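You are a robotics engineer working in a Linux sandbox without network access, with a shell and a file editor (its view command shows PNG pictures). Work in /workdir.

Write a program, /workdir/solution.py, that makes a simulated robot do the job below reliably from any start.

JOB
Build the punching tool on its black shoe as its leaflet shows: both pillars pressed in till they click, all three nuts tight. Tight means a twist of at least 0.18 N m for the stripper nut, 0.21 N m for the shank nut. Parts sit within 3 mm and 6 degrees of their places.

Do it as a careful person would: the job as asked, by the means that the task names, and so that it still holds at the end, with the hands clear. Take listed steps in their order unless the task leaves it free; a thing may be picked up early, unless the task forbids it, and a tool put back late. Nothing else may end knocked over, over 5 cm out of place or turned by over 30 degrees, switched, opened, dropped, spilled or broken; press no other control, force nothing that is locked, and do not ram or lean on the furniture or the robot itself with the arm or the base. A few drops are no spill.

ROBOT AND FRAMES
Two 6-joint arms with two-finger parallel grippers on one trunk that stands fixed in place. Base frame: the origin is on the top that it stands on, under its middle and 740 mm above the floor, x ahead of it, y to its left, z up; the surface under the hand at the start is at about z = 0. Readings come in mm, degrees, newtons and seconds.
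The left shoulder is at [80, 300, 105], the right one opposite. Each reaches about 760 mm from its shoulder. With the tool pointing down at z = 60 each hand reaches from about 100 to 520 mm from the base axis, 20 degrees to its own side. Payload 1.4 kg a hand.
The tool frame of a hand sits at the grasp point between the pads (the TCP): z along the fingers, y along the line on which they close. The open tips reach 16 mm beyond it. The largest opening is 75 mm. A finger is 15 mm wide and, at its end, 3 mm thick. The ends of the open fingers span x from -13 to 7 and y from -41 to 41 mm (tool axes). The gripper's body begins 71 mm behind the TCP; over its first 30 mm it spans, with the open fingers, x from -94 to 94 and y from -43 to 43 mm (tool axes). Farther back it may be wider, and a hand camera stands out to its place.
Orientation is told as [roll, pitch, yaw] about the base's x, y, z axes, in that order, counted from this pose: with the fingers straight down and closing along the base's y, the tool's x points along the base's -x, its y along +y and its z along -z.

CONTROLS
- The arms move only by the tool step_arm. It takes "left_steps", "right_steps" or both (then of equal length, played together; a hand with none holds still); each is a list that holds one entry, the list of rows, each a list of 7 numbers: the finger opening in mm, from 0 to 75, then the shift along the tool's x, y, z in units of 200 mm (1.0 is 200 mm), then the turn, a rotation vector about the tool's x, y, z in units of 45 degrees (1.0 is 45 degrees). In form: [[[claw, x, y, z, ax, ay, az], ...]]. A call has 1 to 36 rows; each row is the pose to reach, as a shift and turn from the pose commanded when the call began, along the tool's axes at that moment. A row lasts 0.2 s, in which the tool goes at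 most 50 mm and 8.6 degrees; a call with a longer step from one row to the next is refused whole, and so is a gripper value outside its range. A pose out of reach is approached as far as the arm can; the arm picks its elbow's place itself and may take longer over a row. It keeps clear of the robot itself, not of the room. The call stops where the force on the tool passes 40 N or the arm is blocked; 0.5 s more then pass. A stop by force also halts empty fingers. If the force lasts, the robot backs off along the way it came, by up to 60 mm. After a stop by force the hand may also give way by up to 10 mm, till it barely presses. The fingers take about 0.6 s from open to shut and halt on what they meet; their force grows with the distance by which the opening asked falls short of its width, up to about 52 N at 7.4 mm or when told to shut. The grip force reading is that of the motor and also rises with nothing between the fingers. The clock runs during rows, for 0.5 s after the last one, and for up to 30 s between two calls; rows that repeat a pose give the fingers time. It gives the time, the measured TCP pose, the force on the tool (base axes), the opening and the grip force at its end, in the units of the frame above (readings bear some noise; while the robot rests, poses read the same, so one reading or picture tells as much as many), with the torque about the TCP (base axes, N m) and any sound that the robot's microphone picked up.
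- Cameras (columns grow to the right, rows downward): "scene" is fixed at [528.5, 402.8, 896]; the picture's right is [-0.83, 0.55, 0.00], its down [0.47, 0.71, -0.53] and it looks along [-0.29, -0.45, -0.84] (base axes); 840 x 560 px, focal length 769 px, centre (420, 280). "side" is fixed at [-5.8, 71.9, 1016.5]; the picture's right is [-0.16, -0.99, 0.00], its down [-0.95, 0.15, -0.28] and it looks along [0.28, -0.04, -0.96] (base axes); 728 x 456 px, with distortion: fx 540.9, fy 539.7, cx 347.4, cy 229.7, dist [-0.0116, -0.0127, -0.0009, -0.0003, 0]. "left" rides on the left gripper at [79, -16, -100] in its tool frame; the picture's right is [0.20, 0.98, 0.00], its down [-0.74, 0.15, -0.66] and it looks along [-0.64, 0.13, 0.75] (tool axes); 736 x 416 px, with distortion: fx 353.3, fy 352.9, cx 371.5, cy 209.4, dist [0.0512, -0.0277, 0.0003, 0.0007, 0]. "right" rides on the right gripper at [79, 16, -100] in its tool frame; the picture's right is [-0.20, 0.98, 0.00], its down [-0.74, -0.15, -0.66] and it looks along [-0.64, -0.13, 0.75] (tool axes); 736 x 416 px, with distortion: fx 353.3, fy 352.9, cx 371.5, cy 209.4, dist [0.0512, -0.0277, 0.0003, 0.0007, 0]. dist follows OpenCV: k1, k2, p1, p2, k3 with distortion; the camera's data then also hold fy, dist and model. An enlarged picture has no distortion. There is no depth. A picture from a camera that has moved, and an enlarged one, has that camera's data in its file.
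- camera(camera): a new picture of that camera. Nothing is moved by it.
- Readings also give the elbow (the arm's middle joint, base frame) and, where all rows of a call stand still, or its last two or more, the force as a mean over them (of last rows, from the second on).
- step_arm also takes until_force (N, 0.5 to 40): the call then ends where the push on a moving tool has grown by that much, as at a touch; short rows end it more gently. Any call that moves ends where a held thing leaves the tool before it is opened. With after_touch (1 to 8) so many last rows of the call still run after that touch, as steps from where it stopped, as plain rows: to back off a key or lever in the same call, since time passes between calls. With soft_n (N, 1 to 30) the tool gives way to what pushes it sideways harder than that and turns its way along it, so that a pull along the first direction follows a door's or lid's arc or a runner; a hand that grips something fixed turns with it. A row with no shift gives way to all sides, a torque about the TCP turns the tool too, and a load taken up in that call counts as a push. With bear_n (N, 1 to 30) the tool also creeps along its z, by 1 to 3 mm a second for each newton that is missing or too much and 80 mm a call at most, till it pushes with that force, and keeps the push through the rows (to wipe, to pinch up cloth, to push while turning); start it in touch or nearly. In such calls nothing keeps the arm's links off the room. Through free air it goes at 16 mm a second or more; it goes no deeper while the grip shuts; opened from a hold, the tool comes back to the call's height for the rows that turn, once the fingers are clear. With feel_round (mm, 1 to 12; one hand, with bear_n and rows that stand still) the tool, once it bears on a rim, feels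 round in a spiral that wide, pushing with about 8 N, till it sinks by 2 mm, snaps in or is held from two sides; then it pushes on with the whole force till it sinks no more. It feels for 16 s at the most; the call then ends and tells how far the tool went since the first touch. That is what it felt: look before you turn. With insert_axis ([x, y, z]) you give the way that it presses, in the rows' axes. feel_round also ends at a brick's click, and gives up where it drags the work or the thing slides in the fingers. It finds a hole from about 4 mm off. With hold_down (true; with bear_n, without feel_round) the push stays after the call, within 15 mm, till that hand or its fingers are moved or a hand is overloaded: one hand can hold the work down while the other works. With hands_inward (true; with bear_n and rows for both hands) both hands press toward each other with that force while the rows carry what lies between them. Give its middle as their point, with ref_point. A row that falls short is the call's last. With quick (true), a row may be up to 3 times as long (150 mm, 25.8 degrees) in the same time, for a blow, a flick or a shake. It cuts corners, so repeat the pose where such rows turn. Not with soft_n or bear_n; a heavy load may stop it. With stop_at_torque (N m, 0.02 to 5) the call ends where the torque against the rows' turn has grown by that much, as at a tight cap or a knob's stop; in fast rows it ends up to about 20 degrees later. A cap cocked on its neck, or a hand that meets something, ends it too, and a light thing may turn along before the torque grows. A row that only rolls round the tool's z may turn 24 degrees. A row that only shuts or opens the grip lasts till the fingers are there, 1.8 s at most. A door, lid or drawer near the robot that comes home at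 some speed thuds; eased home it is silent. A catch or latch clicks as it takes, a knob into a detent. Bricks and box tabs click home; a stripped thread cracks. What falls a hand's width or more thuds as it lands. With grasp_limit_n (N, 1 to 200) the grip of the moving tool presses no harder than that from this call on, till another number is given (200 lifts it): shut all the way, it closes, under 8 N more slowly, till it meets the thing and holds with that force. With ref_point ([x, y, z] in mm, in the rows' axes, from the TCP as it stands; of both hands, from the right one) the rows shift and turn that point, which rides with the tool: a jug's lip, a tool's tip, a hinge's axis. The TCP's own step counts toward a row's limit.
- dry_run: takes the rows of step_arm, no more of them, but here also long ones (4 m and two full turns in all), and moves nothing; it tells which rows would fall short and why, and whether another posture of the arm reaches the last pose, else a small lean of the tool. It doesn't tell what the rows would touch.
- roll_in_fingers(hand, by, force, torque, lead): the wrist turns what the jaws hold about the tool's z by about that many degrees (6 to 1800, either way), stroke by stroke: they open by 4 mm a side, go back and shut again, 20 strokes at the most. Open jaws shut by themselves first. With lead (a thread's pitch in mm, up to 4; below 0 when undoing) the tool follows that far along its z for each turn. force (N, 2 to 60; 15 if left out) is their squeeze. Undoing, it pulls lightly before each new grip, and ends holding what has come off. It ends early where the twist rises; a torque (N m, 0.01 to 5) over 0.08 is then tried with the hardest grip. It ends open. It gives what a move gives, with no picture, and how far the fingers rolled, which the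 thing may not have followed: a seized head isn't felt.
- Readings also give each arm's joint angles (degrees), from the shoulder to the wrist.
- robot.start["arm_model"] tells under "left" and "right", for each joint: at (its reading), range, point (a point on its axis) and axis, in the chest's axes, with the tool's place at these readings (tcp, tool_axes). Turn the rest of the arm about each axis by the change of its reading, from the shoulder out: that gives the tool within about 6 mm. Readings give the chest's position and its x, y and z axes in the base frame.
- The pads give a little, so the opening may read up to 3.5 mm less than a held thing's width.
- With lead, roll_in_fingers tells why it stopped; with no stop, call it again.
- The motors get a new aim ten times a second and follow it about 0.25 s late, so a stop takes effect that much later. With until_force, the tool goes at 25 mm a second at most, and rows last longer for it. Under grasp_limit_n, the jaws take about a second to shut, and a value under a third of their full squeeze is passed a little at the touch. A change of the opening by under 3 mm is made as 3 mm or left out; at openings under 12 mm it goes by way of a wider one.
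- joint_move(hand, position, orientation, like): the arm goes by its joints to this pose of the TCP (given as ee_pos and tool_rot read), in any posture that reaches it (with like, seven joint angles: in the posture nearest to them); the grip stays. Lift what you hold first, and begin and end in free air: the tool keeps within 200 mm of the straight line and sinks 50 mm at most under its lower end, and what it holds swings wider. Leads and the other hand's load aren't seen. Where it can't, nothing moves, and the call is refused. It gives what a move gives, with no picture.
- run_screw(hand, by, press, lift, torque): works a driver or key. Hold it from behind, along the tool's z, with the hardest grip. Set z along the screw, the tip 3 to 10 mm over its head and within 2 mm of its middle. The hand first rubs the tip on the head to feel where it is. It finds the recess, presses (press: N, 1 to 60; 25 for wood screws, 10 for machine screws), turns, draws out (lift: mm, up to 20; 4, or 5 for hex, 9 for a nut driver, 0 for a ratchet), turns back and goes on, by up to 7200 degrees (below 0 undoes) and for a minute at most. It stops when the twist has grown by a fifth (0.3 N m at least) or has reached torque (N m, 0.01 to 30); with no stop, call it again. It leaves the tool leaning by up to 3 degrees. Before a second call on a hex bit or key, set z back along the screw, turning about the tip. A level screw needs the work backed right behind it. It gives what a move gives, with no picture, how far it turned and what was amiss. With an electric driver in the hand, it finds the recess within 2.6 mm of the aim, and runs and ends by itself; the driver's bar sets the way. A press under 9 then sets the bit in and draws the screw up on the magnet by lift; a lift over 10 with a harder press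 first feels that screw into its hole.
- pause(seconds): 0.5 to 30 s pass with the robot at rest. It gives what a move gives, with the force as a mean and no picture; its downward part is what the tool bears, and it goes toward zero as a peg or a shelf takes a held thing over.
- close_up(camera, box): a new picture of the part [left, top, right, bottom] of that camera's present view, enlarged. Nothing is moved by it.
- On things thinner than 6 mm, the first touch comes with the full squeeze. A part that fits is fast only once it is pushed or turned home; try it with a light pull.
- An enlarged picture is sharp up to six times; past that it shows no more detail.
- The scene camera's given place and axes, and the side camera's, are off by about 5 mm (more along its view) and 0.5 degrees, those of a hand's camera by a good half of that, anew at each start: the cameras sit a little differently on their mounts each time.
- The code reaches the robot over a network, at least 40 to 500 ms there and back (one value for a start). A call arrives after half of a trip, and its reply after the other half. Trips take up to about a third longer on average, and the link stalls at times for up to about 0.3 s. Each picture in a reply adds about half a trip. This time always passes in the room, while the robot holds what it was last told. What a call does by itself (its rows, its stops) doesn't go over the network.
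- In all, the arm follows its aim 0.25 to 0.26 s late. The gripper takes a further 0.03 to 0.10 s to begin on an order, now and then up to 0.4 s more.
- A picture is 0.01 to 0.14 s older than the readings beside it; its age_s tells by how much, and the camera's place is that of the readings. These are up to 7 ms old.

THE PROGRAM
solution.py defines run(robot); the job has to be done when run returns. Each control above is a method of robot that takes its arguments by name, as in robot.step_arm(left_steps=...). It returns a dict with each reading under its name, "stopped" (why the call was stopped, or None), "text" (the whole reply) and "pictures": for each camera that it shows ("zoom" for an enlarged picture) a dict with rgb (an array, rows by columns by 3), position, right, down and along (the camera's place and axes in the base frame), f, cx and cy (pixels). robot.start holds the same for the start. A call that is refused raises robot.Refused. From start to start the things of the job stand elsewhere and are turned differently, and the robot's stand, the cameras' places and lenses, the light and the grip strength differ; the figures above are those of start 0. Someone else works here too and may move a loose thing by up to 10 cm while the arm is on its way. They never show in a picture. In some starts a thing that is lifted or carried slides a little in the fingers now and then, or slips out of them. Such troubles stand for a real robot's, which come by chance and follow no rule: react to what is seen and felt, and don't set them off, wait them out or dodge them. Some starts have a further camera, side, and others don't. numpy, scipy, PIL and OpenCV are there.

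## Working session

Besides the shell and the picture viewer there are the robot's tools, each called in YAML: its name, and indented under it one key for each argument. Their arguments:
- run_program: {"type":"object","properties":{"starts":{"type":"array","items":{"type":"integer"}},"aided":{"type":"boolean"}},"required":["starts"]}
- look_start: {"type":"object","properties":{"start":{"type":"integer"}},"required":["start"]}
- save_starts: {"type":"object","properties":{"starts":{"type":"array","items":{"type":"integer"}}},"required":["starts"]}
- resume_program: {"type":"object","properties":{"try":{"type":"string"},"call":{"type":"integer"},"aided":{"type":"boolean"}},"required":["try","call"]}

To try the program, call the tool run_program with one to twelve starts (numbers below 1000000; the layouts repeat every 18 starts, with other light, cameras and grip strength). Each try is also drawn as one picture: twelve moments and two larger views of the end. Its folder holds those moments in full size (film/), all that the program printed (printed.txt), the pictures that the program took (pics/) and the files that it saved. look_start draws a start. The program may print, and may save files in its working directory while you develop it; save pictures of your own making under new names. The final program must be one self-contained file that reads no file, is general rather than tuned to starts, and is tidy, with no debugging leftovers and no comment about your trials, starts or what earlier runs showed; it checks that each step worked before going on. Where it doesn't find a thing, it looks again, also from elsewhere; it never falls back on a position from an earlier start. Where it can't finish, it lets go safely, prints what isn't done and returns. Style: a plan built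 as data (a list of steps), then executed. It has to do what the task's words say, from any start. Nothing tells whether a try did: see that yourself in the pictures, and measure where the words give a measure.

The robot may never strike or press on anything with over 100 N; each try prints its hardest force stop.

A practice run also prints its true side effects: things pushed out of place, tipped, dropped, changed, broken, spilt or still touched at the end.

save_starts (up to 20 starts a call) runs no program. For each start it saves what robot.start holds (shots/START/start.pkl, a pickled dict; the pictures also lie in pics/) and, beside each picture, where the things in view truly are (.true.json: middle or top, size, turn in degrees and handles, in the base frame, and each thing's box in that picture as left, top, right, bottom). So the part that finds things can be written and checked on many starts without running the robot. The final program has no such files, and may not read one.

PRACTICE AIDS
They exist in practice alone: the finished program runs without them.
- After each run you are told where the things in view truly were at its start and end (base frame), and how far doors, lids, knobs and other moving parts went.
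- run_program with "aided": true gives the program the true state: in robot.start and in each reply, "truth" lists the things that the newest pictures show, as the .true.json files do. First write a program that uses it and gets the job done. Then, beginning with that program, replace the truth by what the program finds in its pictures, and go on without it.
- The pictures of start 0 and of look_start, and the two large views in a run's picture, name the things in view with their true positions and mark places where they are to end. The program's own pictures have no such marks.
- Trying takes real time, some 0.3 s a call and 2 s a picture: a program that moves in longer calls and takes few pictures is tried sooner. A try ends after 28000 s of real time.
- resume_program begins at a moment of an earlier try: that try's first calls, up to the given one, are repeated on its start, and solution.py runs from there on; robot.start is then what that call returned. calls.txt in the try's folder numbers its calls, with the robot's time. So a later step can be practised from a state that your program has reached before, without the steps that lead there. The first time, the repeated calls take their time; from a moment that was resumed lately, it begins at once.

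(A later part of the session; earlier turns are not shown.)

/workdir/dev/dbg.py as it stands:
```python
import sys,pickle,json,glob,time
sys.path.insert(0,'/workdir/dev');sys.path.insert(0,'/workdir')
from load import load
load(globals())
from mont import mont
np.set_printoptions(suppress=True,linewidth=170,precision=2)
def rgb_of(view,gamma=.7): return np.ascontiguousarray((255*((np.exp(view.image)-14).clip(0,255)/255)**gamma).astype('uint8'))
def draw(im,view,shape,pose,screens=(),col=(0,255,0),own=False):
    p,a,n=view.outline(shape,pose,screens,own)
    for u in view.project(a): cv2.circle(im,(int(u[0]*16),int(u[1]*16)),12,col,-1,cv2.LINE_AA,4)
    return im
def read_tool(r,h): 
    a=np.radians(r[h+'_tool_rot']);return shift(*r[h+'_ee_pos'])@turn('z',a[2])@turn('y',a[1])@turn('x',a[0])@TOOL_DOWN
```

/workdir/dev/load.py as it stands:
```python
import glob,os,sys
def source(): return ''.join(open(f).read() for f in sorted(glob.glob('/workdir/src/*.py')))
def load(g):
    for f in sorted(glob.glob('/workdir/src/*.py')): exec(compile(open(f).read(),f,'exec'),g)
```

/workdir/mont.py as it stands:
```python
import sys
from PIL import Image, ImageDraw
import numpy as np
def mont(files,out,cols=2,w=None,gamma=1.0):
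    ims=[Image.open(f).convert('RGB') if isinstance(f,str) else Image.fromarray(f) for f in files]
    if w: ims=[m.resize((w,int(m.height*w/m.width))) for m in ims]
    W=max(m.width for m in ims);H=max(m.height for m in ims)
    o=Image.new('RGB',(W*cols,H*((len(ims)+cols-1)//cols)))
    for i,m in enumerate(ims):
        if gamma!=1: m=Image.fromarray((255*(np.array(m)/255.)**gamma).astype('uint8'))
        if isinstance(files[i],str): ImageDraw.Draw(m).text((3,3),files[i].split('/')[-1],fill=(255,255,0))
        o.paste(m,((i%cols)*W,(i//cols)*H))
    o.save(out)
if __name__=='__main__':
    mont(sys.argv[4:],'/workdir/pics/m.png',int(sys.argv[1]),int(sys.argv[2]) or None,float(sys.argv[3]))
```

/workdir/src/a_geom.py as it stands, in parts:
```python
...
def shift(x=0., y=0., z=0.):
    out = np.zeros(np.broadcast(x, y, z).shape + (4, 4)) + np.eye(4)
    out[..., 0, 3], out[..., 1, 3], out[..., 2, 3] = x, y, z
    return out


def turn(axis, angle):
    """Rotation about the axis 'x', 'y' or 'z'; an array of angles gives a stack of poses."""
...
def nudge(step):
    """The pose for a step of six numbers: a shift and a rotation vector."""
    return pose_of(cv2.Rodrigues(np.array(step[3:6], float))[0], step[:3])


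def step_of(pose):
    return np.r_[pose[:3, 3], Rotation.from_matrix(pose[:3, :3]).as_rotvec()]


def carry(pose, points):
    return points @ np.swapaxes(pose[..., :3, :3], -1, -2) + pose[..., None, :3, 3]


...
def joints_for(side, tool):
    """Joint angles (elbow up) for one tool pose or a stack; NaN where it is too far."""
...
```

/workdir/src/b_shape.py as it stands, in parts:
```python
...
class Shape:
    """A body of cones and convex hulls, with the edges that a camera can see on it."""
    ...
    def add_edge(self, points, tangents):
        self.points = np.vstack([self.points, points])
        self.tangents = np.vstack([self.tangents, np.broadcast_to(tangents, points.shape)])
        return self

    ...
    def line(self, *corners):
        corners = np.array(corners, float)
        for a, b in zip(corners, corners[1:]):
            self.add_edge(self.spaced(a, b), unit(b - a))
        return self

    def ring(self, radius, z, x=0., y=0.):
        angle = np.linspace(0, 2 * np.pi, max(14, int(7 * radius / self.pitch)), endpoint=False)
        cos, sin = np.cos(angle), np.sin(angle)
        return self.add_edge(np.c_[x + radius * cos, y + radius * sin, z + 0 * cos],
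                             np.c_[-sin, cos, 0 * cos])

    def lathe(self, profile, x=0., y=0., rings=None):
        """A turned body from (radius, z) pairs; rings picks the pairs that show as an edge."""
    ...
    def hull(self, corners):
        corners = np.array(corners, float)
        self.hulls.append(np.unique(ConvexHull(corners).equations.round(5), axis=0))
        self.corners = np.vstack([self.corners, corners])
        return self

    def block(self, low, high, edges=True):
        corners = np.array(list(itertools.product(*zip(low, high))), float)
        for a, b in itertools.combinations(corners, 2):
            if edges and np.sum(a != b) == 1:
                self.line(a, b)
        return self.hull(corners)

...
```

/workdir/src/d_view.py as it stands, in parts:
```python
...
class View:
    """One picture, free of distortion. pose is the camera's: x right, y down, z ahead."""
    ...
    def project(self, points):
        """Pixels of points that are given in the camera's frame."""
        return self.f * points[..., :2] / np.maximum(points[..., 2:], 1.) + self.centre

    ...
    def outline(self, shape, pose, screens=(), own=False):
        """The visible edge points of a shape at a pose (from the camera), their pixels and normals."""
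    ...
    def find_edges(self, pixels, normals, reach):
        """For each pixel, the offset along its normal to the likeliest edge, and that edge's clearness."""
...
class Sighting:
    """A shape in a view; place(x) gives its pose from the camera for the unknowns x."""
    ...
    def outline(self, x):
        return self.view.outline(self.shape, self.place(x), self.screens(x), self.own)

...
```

View /workdir/pics/m.png

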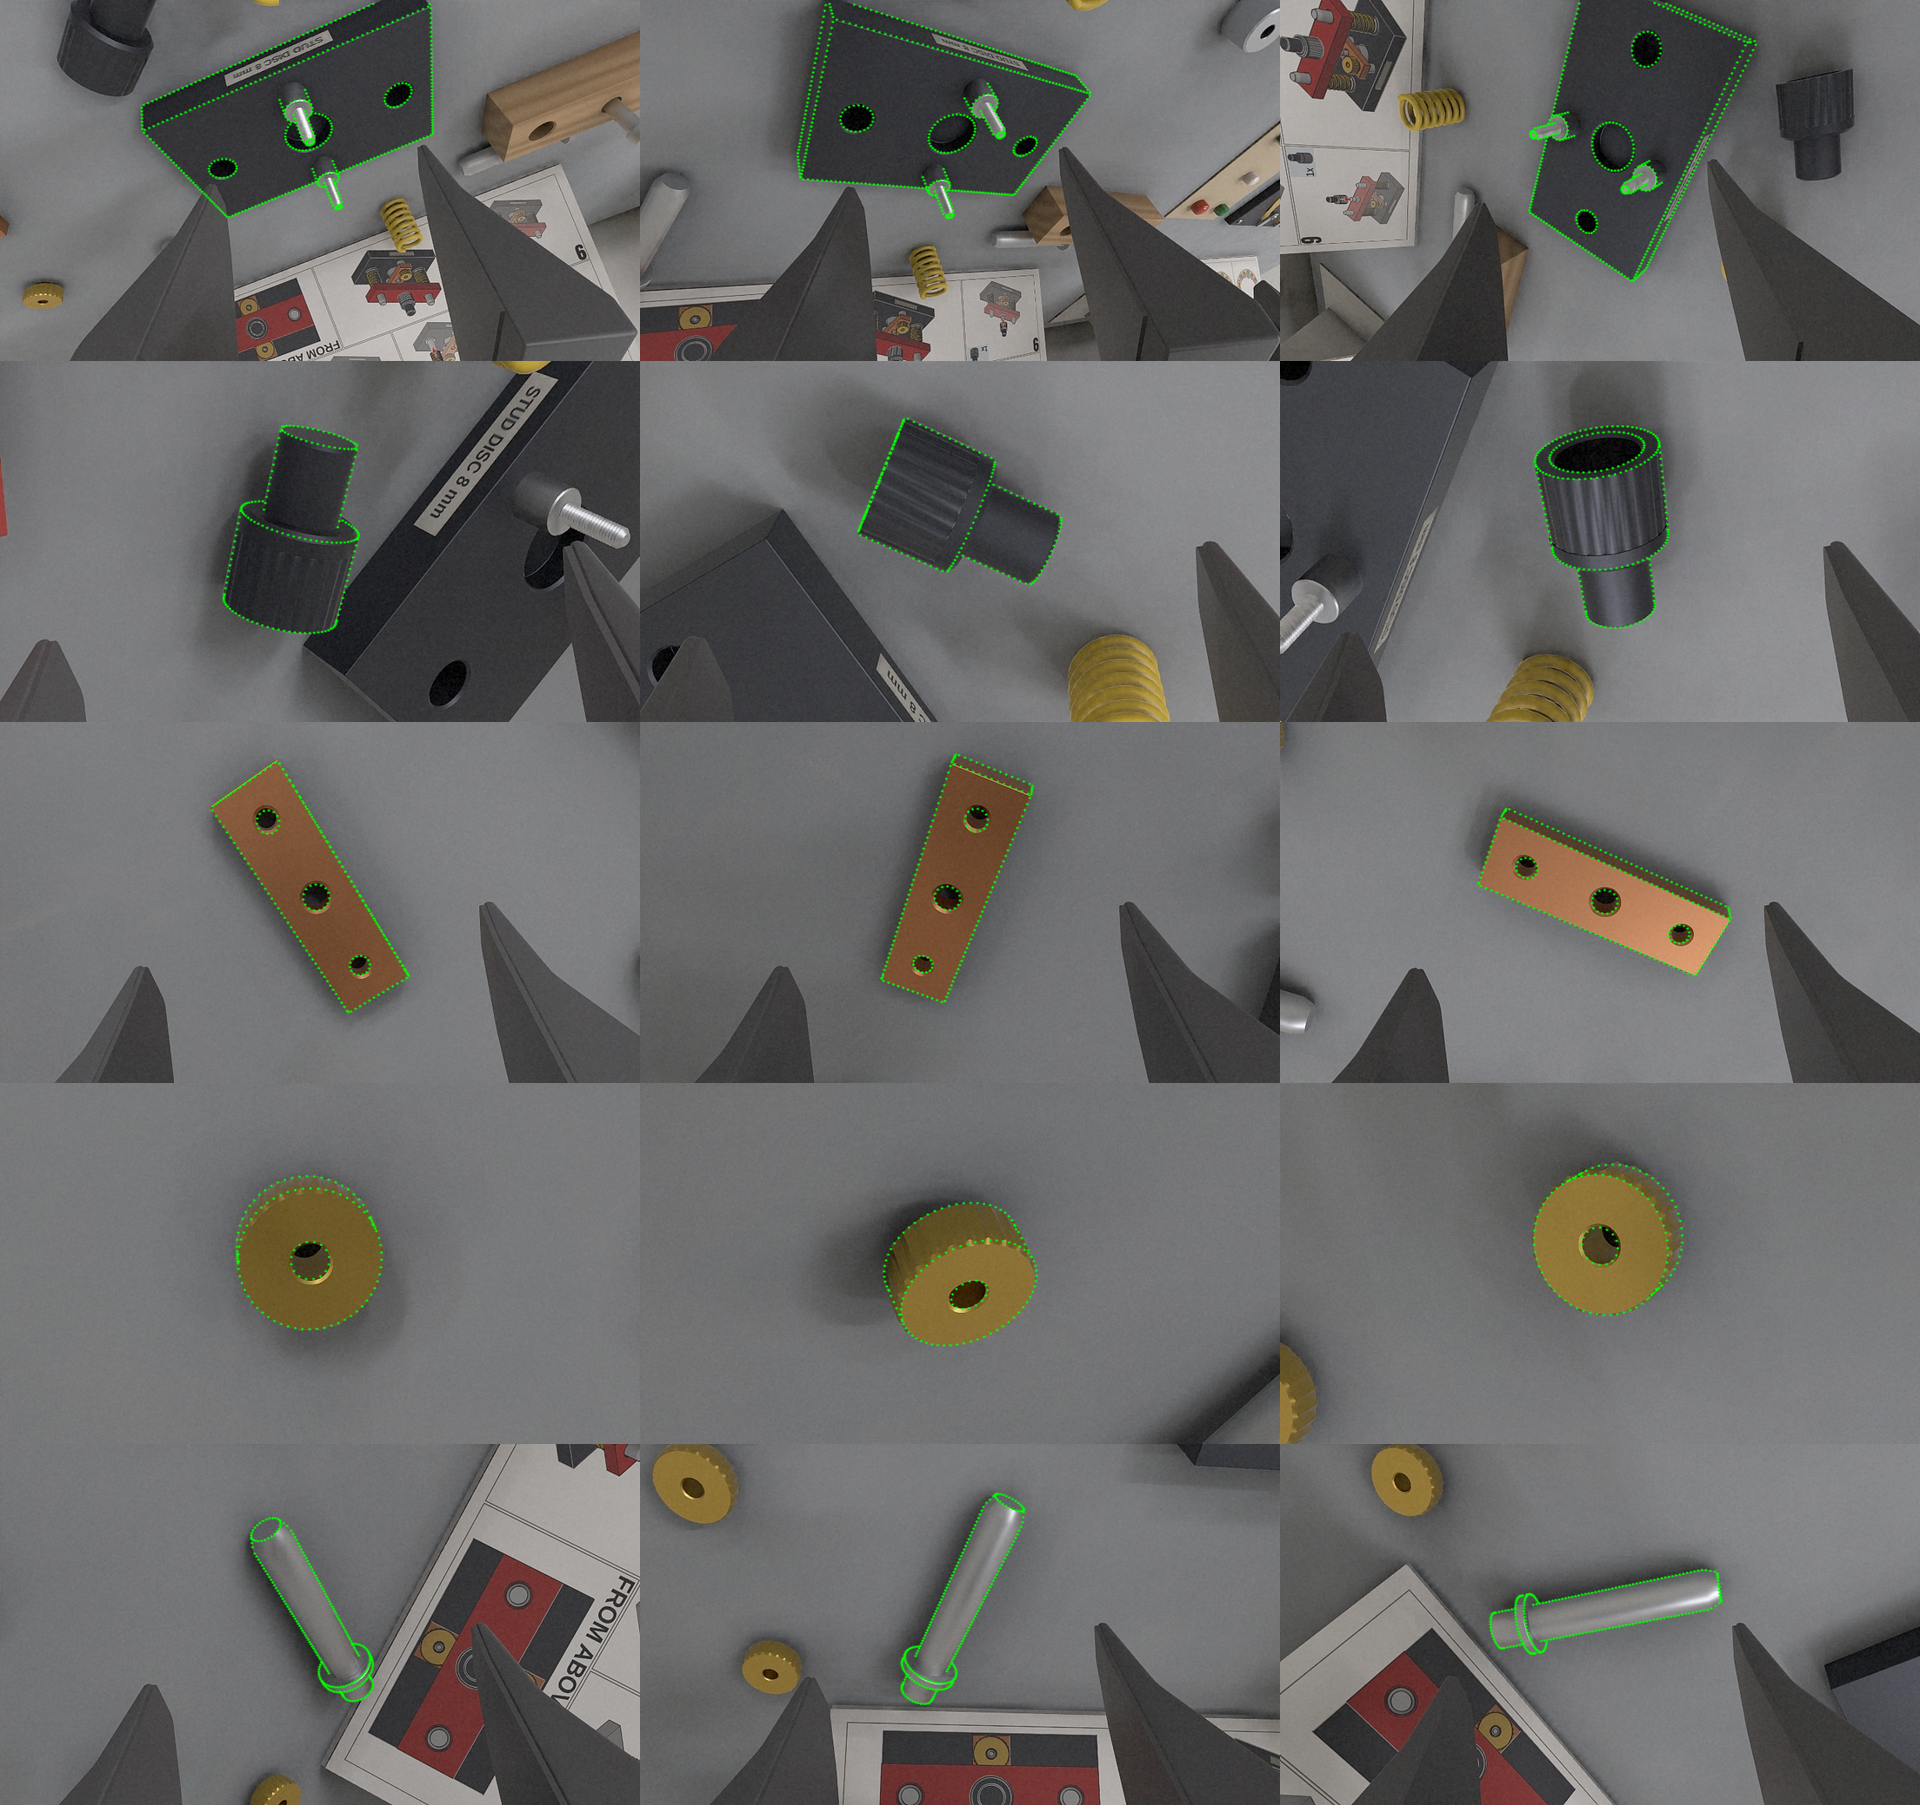

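View /workdir/pics/m1.png

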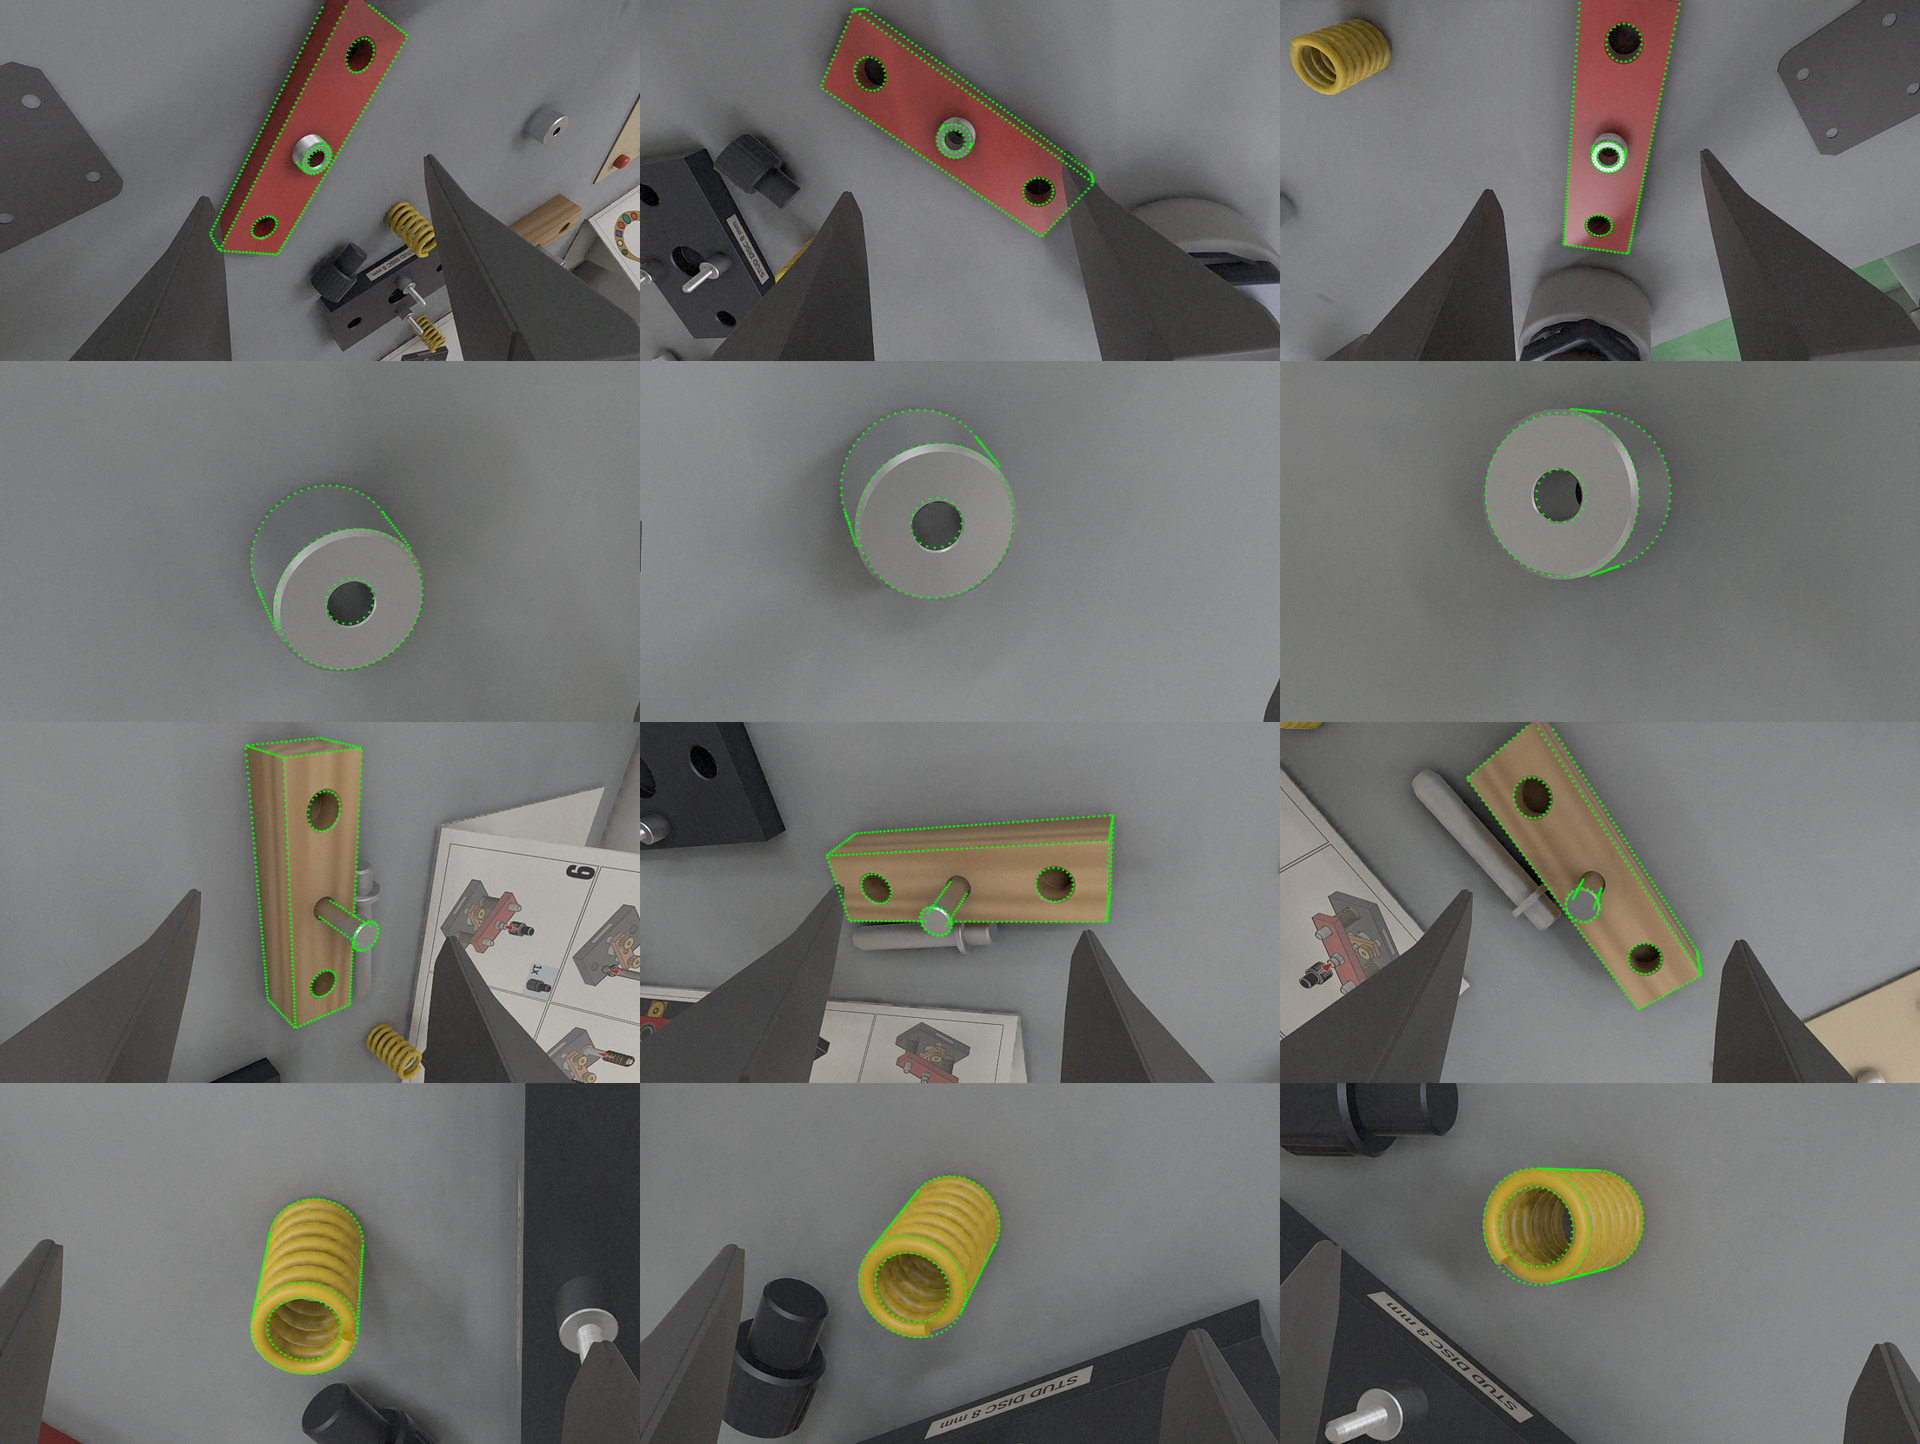

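```bash
cd /workdir/dev; cat > fing.py <<'EOF'
from dbg import *
from scipy.spatial import cKDTree
def finger(d,sg):
    A=(d['x0'],0,16);A2=(d['x0'],d['t0'],16);B=(d['xb'],0,d['zb']);K=(d['xk'],d['yk'],d['zk']);L=(d['xl'],d['yl'],-50)
    B1=(d['xb1'],0,-10);B2=(d['xb2'],0,-35)
    f=lambda *P:[(p[0],p[1]*sg,p[2]) for p in P]
    s=Shape(1.0).line(*f(A2,A,B,B1,B2)).line(*f(A2,K,L))
    return s
def grip(d,w):
    s=Shape(1.)
    for sg in(-1,1):
        a=finger(d,sg);s.add_edge(a.points+[0,sg*w/2,0],a.tangents)
    return s
d=dict(x0=6.5,t0=2.5,xb=-4.5,zb=15.5,xk=6.5,yk=7,zk=-14,xl=6.5,yl=24,xb1=-23,xb2=-42)
G=[]
s,o=pickle.load(open('../runs/005_start0/out.pkl','rb'))
for h in('left','right'):
    G.append([(View(e['c']['pictures']['zoom']),read_tool(e['r'],h),e['r'][h+'_width']) for e in o if e['what'].startswith('finger') and e['hand']==h and e['r'][h+'_width']>40])
for i in range(1,18):
    s=pickle.load(open(f'../shots/{i}/start.pkl','rb'))
    for h in('left','right'): G.append([(View(s['pictures'][h]),read_tool(s,h),s[h+'_width'])])
X=[]
for g in G:
    sg=[Sighting(v,grip(d,w),lambda x,v=v,t=t:inv(inv(t)@v.pose@nudge(x))) for v,t,w in g]
    x,_=fit(sg,np.zeros(6),[3,3,3,.005,.005,.005],search=9);X.append(x)
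keys=list(d);nk=len(keys);X=np.array(X)
for reach in(2,1.5,1,1,.7,.7,.5,.5):
    J=[];r=[];w=[]
    for i,g in enumerate(G):
        for v,t,wd in g:
            pl=lambda x:inv(inv(t)@v.pose@nudge(x));M=pl(X[i])
            p,a,n=v.outline(grip(d,wd),M);px=v.project(a);m,c=v.find_edges(px,n,max(2,reach*v.f/a[:,2].mean()));sz=a[:,2]/v.f
            Ji=np.zeros((len(p),nk+6*len(G)))
            for j,kk in enumerate(keys):
                p2=grip({**d,kk:d[kk]+1e-3},wd).points;dd,ix=cKDTree(p2).query(p)
                Ji[:,j]=np.where(dd<.01,((v.project(carry(M,p2[ix]))-px)*n).sum(1)/1e-3,0)
            for j in range(6): Ji[:,nk+6*i+j]=((v.project(carry(pl(X[i]+np.eye(6)[j]*1e-5),p))-px)*n).sum(1)/1e-5
            J.append(Ji*sz[:,None]);r.append(m*sz);w.append(c)
    J=np.vstack(J);r=np.concatenate(r);w=np.concatenate(w)*3;st=np.zeros(J.shape[1])
    pr=np.r_[np.ones(nk)*.1,np.tile(1/np.array([2.5,2.5,2.5,.005,.005,.005])**2,len(G))];x0=np.r_[np.zeros(nk),X.ravel()]
    for it in range(4):
        ww=w/(1+((r-J@st)/(reach*.5))**2)**2
        st=np.linalg.solve(J.T@(ww[:,None]*J)+np.diag(pr),J.T@(ww*r)-pr*x0)
    for j,kk in enumerate(keys): d[kk]+=st[j]
    X+=st[nk:].reshape(-1,6)
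print({k:round(float(v),2) for k,v in d.items()},np.median(abs(r)))
Y=X*[1,1,1,57.3,57.3,57.3];print(Y[:10]);print(Y[0::2].mean(0),Y[1::2].mean(0),Y.std(0))
ims=[]
for i in(0,1):
    for v,t,wd in G[i][:2]: ims.append(draw(rgb_of(v),v,grip(d,wd),inv(inv(t)@v.pose@nudge(X[i]))))
mont(ims,'../pics/m.png',2)
EOF
python3 fing.py
```

```text
{'x0': 6.26, 't0': 2.69, 'xb': -5.65, 'zb': 15.91, 'xk': 6.82, 'yk': 7.22, 'zk': -11.52, 'xl': 7.01, 'yl': 23.05, 'xb1': -25.77, 'xb2': -43.2} 0.05172024216378822
[[-0.18  3.24 -1.22 -0.44 -0.09 -0.24]
 [ 1.16 -0.91 -0.99 -0.04  0.22  0.52]
 [ 1.05 -2.55 -0.94  0.14 -0.03  0.02]
 [-1.25  0.33  0.26  0.04  0.03  0.33]
 [-0.76  0.73 -4.85 -0.15 -0.02 -0.14]
 [ 3.45 -2.09  1.17 -0.05  0.13  0.17]
 [-1.35 -1.74  5.   -0.02 -0.13 -0.1 ]
 [-1.95  0.76  3.19 -0.14 -0.11 -0.06]
 [-0.73  0.2   1.92  0.03 -0.05 -0.1 ]
 [-3.55 -0.07  1.69  0.19 -0.04  0.05]]
[ 0.72  0.19  1.34  0.04 -0.05 -0.11] [ 0.07 -1.07 -0.16  0.01 -0.    0.05] [2.04 1.78 2.93 0.14 0.09 0.19]
```

View /workdir/pics/m.png

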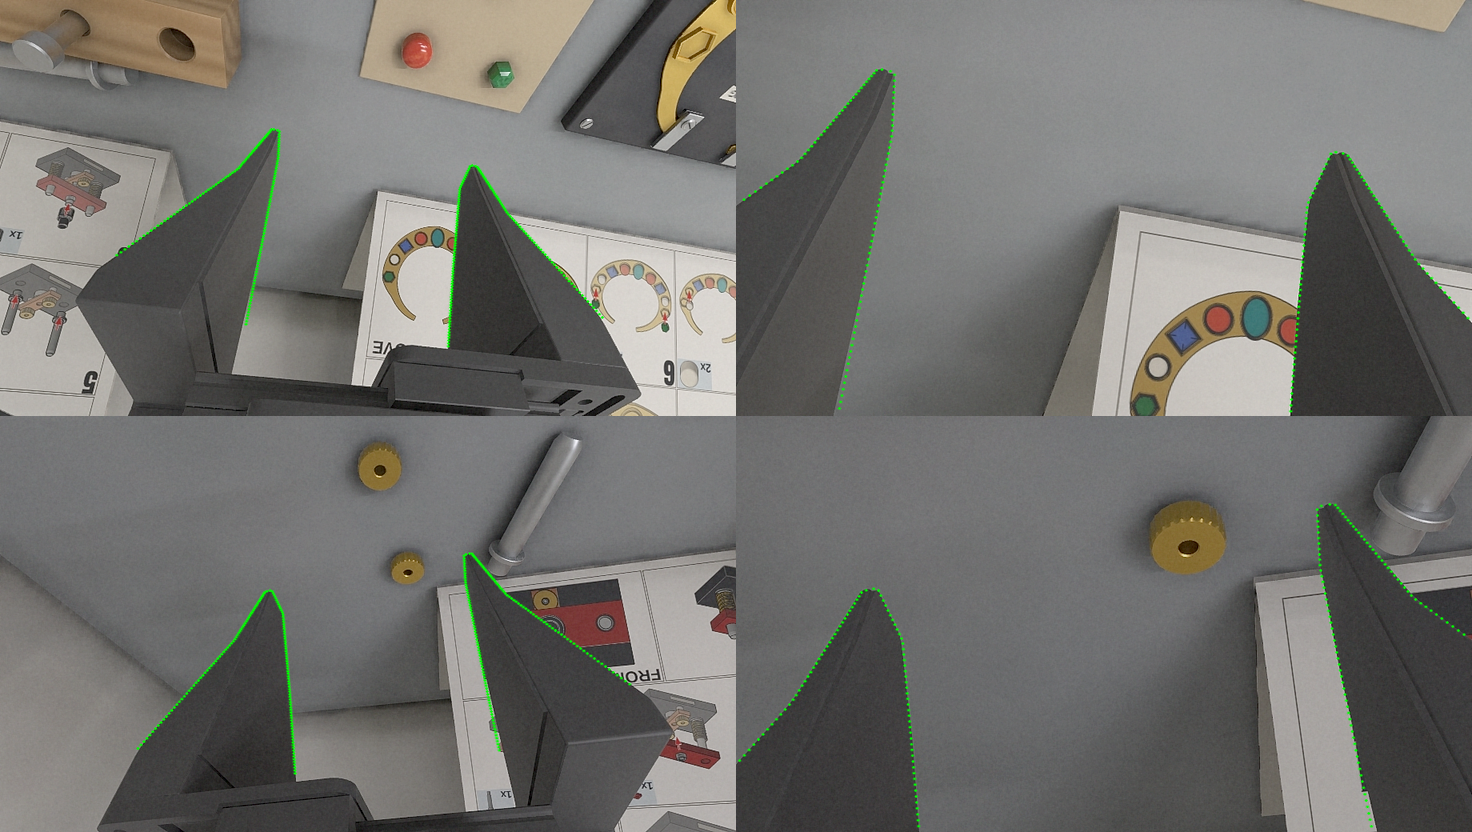

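```bash
cd /workdir/src; cat > c_parts.py <<'EOF'

# ---------------------------------------------------------------- the things, as measured

SHOE_TOP, STUD_Y, BORE_X, BAR_SEAT = 20., 30., 55., 34.


def shoe_shape():
    shape = Shape(2.5).block((-75, -45, 0), (75, 45, SHOE_TOP)).ring(14, SHOE_TOP)
    for sign in (-1, 1):
        shape.ring(8.2, SHOE_TOP, sign * BORE_X)
        shape.lathe([(7, SHOE_TOP), (7, BAR_SEAT), (3, BAR_SEAT), (3, 53.5), (2, 55)], 0, sign * STUD_Y, (1, 4))
    return shape


def hand_shape(opening):
    """The two fingers and the gripper's body in the tool frame, with the fingers' outlines."""
    shape = Shape(1.5)
    for sign in (-1, 1):
        def at(*corners):
            return [(x, sign * (y + opening / 2), z) for x, y, z in corners]
        shape.line(*at((7, 23, -50), (6.8, 7.2, -11.5), (6.3, 2.7, 16), (6.3, 0, 16),
                       (-5.7, 0, 16), (-25.8, 0, -10), (-43.2, 0, -35)))
        middle = [(6.8, 0, -11.5), (6.8, 7.2, -11.5), (-27, 0, -11.5), (-27, 7.2, -11.5)]
        upper = [(7, 0, -50), (7, 23, -50), (-60, 0, -50), (-60, 23, -50)]
        shape.hull(at((6.3, 0, 16), (6.3, 2.7, 16), (-5.7, 0, 16), (-5.7, 2.7, 16), *middle))
        shape.hull(at(*middle, *upper))
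        shape.hull(at(*upper, *itertools.product((7, -94), (0, 25), (-60, -72))))
    return shape.block((-94, -45, -100), (10, 45, -64), edges=False)

EOF
cd ../dev; cat > armerr.py <<'EOF'
from dbg import *
def mount_of(views):
    sg=[]
    for v,t,w in views:
        hs=hand_shape(w);hs.hulls=[];sg.append(Sighting(v,hs,lambda x,v=v,t=t:inv(inv(t)@v.pose@nudge(x))))
    x,_=fit(sg,np.zeros(6),[3,3,3,.005,.005,.005],search=9);return inv(views[0][1])@views[0][0].pose@nudge(x),x
def data(run,S=None,show=False):
    s,o=pickle.load(open(run+'/out.pkl','rb'))
    t=[t for t in s['truth'] if t['name']=='die shoe'][0]
    S=shift(*t['centre'][:2])@turn('z',t['yaw']*DEG);sh=shoe_shape();out={};ims=[]
    for h in('left','right'):
        Mn,x=mount_of([(View(s['pictures'][h]),read_tool(s,h),s[h+'_width'])]);print(h,x*[1,1,1,57.3,57.3,57.3]);out[h]=[]
        for e in o:
            if e['hand']!=h:continue
            v=View(list(e['c']['pictures'].values())[0]);t=read_tool(e['r'],h);v.screens=[(hand_shape(e['r'][h+'_width']),inv(Mn),1.5)]
            pl=lambda x:inv(t@nudge(x)@Mn)@S
            sg=Sighting(v,sh,pl);x,C=fit([sg],np.zeros(6),[10,10,10,.06,.06,.06],search=25,reaches=(6,5,4,3,2,1.2,.8,.6))
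            q=joints_for(h,t);qt=joints_for(h,t@nudge(x));W=t@nudge(x)
            print('%.2f %3d'%(sg.support,sg.count),np.degrees(q).round(0),'dq',np.degrees(qt-q),'dp',W[:3,3]-t[:3,3],'dr',np.degrees(step_of(W@inv(t))[3:]),np.sqrt(np.diag(C))[:3].max().round(2))
            if sg.support>.5:out[h].append((q,W,C))
            ims.append(draw(rgb_of(v),v,sh,pl(x)))
    if show:mont(ims[:12],'../pics/m.png',3,600)
    return out
if __name__=='__main__':
    pickle.dump(data(sys.argv[1],show=True),open(sys.argv[1]+'/poses.pkl','wb'))
EOF
python3 armerr.py ../runs/004_start0
```

```text
left [-0.3   3.34 -0.87 -0.17 -0.04 -0.16]
0.76 487 [-33.  24.  71.  79.  29. -27.] dq [-0.03  1.04 -1.74  1.91 -2.08 -1.77] dp [ 2.29  3.02 -1.37] dr [2.7  0.65 1.75] 1.53
0.84 392 [-58.  27.  67.  76. -12. -86.] dq [ 0.2   1.11 -1.33  1.9  -1.62 -1.42] dp [ 4.51  4.7  -2.46] dr [ 1.9  -0.46  1.82] 0.89
0.80 428 [-50.  23.  71.  75.   6.  20.] dq [-0.19  1.02 -1.24  1.75 -1.77 -1.57] dp [ 0.3   3.94 -1.03] dr [ 2.2  -0.02  1.68] 1.08
0.77 498 [-74.  11.  92.  63. -29.  26.] dq [ 0.06  0.86 -0.45  1.38 -1.54 -1.37] dp [ 1.96  4.51 -0.77] dr [ 1.41 -0.88  1.56] 1.4
0.83 389 [-54.  -7. 113.  40.  -3. -91.] dq [-0.06  0.81 -0.79  1.93 -1.82 -1.32] dp [ 2.91  4.49 -4.53] dr [2.01 0.44 2.03] 1.2
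0.89 432 [-43.  21.  74.  75.  15.  65.] dq [ 0.06  0.95 -1.44  1.96 -1.78 -1.56] dp [ 0.9   6.27 -0.13] dr [2.33 0.33 1.87] 1.18
0.78 499 [-35.   6.  97.  58.  27. -23.] dq [-0.28  0.6  -0.9   1.65 -2.04 -1.63] dp [ 0.1   2.84 -2.05] dr [2.37 0.86 1.77] 1.21
0.75 403 [-55.  34.  56.  82.  -4. -22.] dq [-0.03  1.04 -1.27  1.67 -1.92 -1.5 ] dp [ 2.36  4.11 -1.61] dr [ 2.07 -0.65  1.68] 0.97
0.86 433 [-52.  14.  81.  70.   1.  63.] dq [-0.25  0.93 -1.13  1.87 -1.64 -1.4 ] dp [-0.37  4.71 -0.49] dr [2.09 0.05 1.5 ] 1.36
0.77 404 [-38.  -6. 123.  27.  21. -72.] dq [ 0.09  0.68 -0.98  2.18 -1.96 -1.23] dp [ 3.2   4.02 -4.27] dr [2.15 1.25 2.16] 1.14
0.84 438 [-50.  26.  63.  83.   4.  60.] dq [-0.04  1.36 -1.97  2.23 -1.72 -1.64] dp [1.11 5.07 0.29] dr [ 2.27 -0.04  1.81] 1.42
0.72 389 [-44.   7.  99.  50.  10. -84.] dq [ 0.26  1.16 -1.45  2.3  -1.74 -1.41] dp [ 4.41  4.67 -3.86] dr [2.32 0.85 2.21] 1.15
0.75 471 [-40.  14.  89.  58.  19. -31.] dq [-0.31  0.68 -0.98  1.7  -2.19 -1.66] dp [ 0.64  3.04 -2.43] dr [2.45 0.44 1.86] 1.07
0.76 412 [-46.  31.  61.  80.   8. -50.] dq [-0.07  0.97 -1.38  1.76 -2.17 -1.79] dp [ 2.79  3.92 -2.43] dr [ 2.45 -0.29  1.99] 1.25
right [ 1.17 -0.61 -0.53  0.05  0.12  0.35]
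0.74 381 [ 51.  19.  81.  76.   9. -10.] dq [ 1.18 -0.06 -0.12 -0.66  1.64 -1.2 ] dp [1.45 4.02 1.77] dr [-0.57 -1.75  2.23] 0.98
0.68 450 [ 24.   5.  97.  67. -24.  35.] dq [ 1.33 -0.98  0.66 -1.28  2.03 -1.03] dp [-0.72  1.04 -1.45] dr [-1.15 -2.72  1.89] 1.32
0.75 445 [56.  3. 99. 66. 18. 95.] dq [ 1.58 -0.34  0.23 -0.54  2.2  -0.52] dp [-1.94  2.41  1.6 ] dr [-0.85 -2.14  1.56] 0.96
0.85 439 [ 34. -12. 108.  61. -12.  52.] dq [ 1.76 -0.87  0.37 -0.91  2.39 -0.81] dp [-1.    1.33  0.22] dr [-1.16 -2.71  1.54] 1.47
0.81 460 [ 25.  12.  93.  70. -26. -19.] dq [ 1.07 -1.11  0.88 -1.37  1.71 -1.36] dp [ 0.88  0.66 -0.37] dr [-0.73 -2.75  2.09] 0.82
0.75 424 [ 57.   5.  89.  78.  15. -46.] dq [ 1.39  0.01 -0.08 -0.61  1.65 -0.94] dp [0.57 5.26 2.74] dr [-0.58 -1.72  2.05] 1.75
0.81 396 [ 49.  -9. 112.  57.   6. -88.] dq [ 1.69 -0.74  0.51 -0.77  2.   -0.96] dp [-1.3   3.98  4.17] dr [-0.76 -2.25  1.87] 1.07
0.81 410 [  47.  -17.  120.   51.    3. -117.] dq [ 1.58 -1.02  0.86 -1.01  2.01 -0.99] dp [-1.89  2.86  3.64] dr [-0.69 -2.4   1.57] 1.3
0.83 380 [  47.  -12.  124.   43.   -1. -111.] dq [ 1.53 -0.8   0.63 -0.88  2.19 -1.06] dp [-1.08  2.96  3.86] dr [-0.85 -2.51  1.55] 0.72
0.84 376 [  47.  -14.  126.   41.   -2. -118.] dq [ 1.8  -0.77  0.66 -0.91  2.37 -1.01] dp [-1.91  3.65  3.48] dr [-0.96 -2.6   1.65] 0.71
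0.80 391 [47. 28. 75. 77. -5. 15.] dq [ 1.37 -0.7   0.71 -1.41  2.11 -1.03] dp [ 0.29  2.81 -0.4 ] dr [-0.38 -2.55  2.36] 0.62
0.80 259 [  63.    3.  112.   51.   16. -117.] dq [ 1.27 -0.06 -0.04 -0.35  1.58 -1.11] dp [-2.15  5.03  3.42] dr [-0.68 -1.66  1.91] 1.26
0.81 400 [ 39.  33.  74.  77. -15.  18.] dq [ 1.22 -1.09  1.3  -2.15  2.1  -1.09] dp [ 0.83  2.16 -2.14] dr [-0.17 -3.01  2.35] 0.48
0.77 428 [ 38.  34.  68.  83. -16.  33.] dq [ 0.98 -0.48  0.35 -1.41  1.65 -1.35] dp [ 1.17  2.23 -1.77] dr [-0.04 -2.45  2.4 ] 0.86
```

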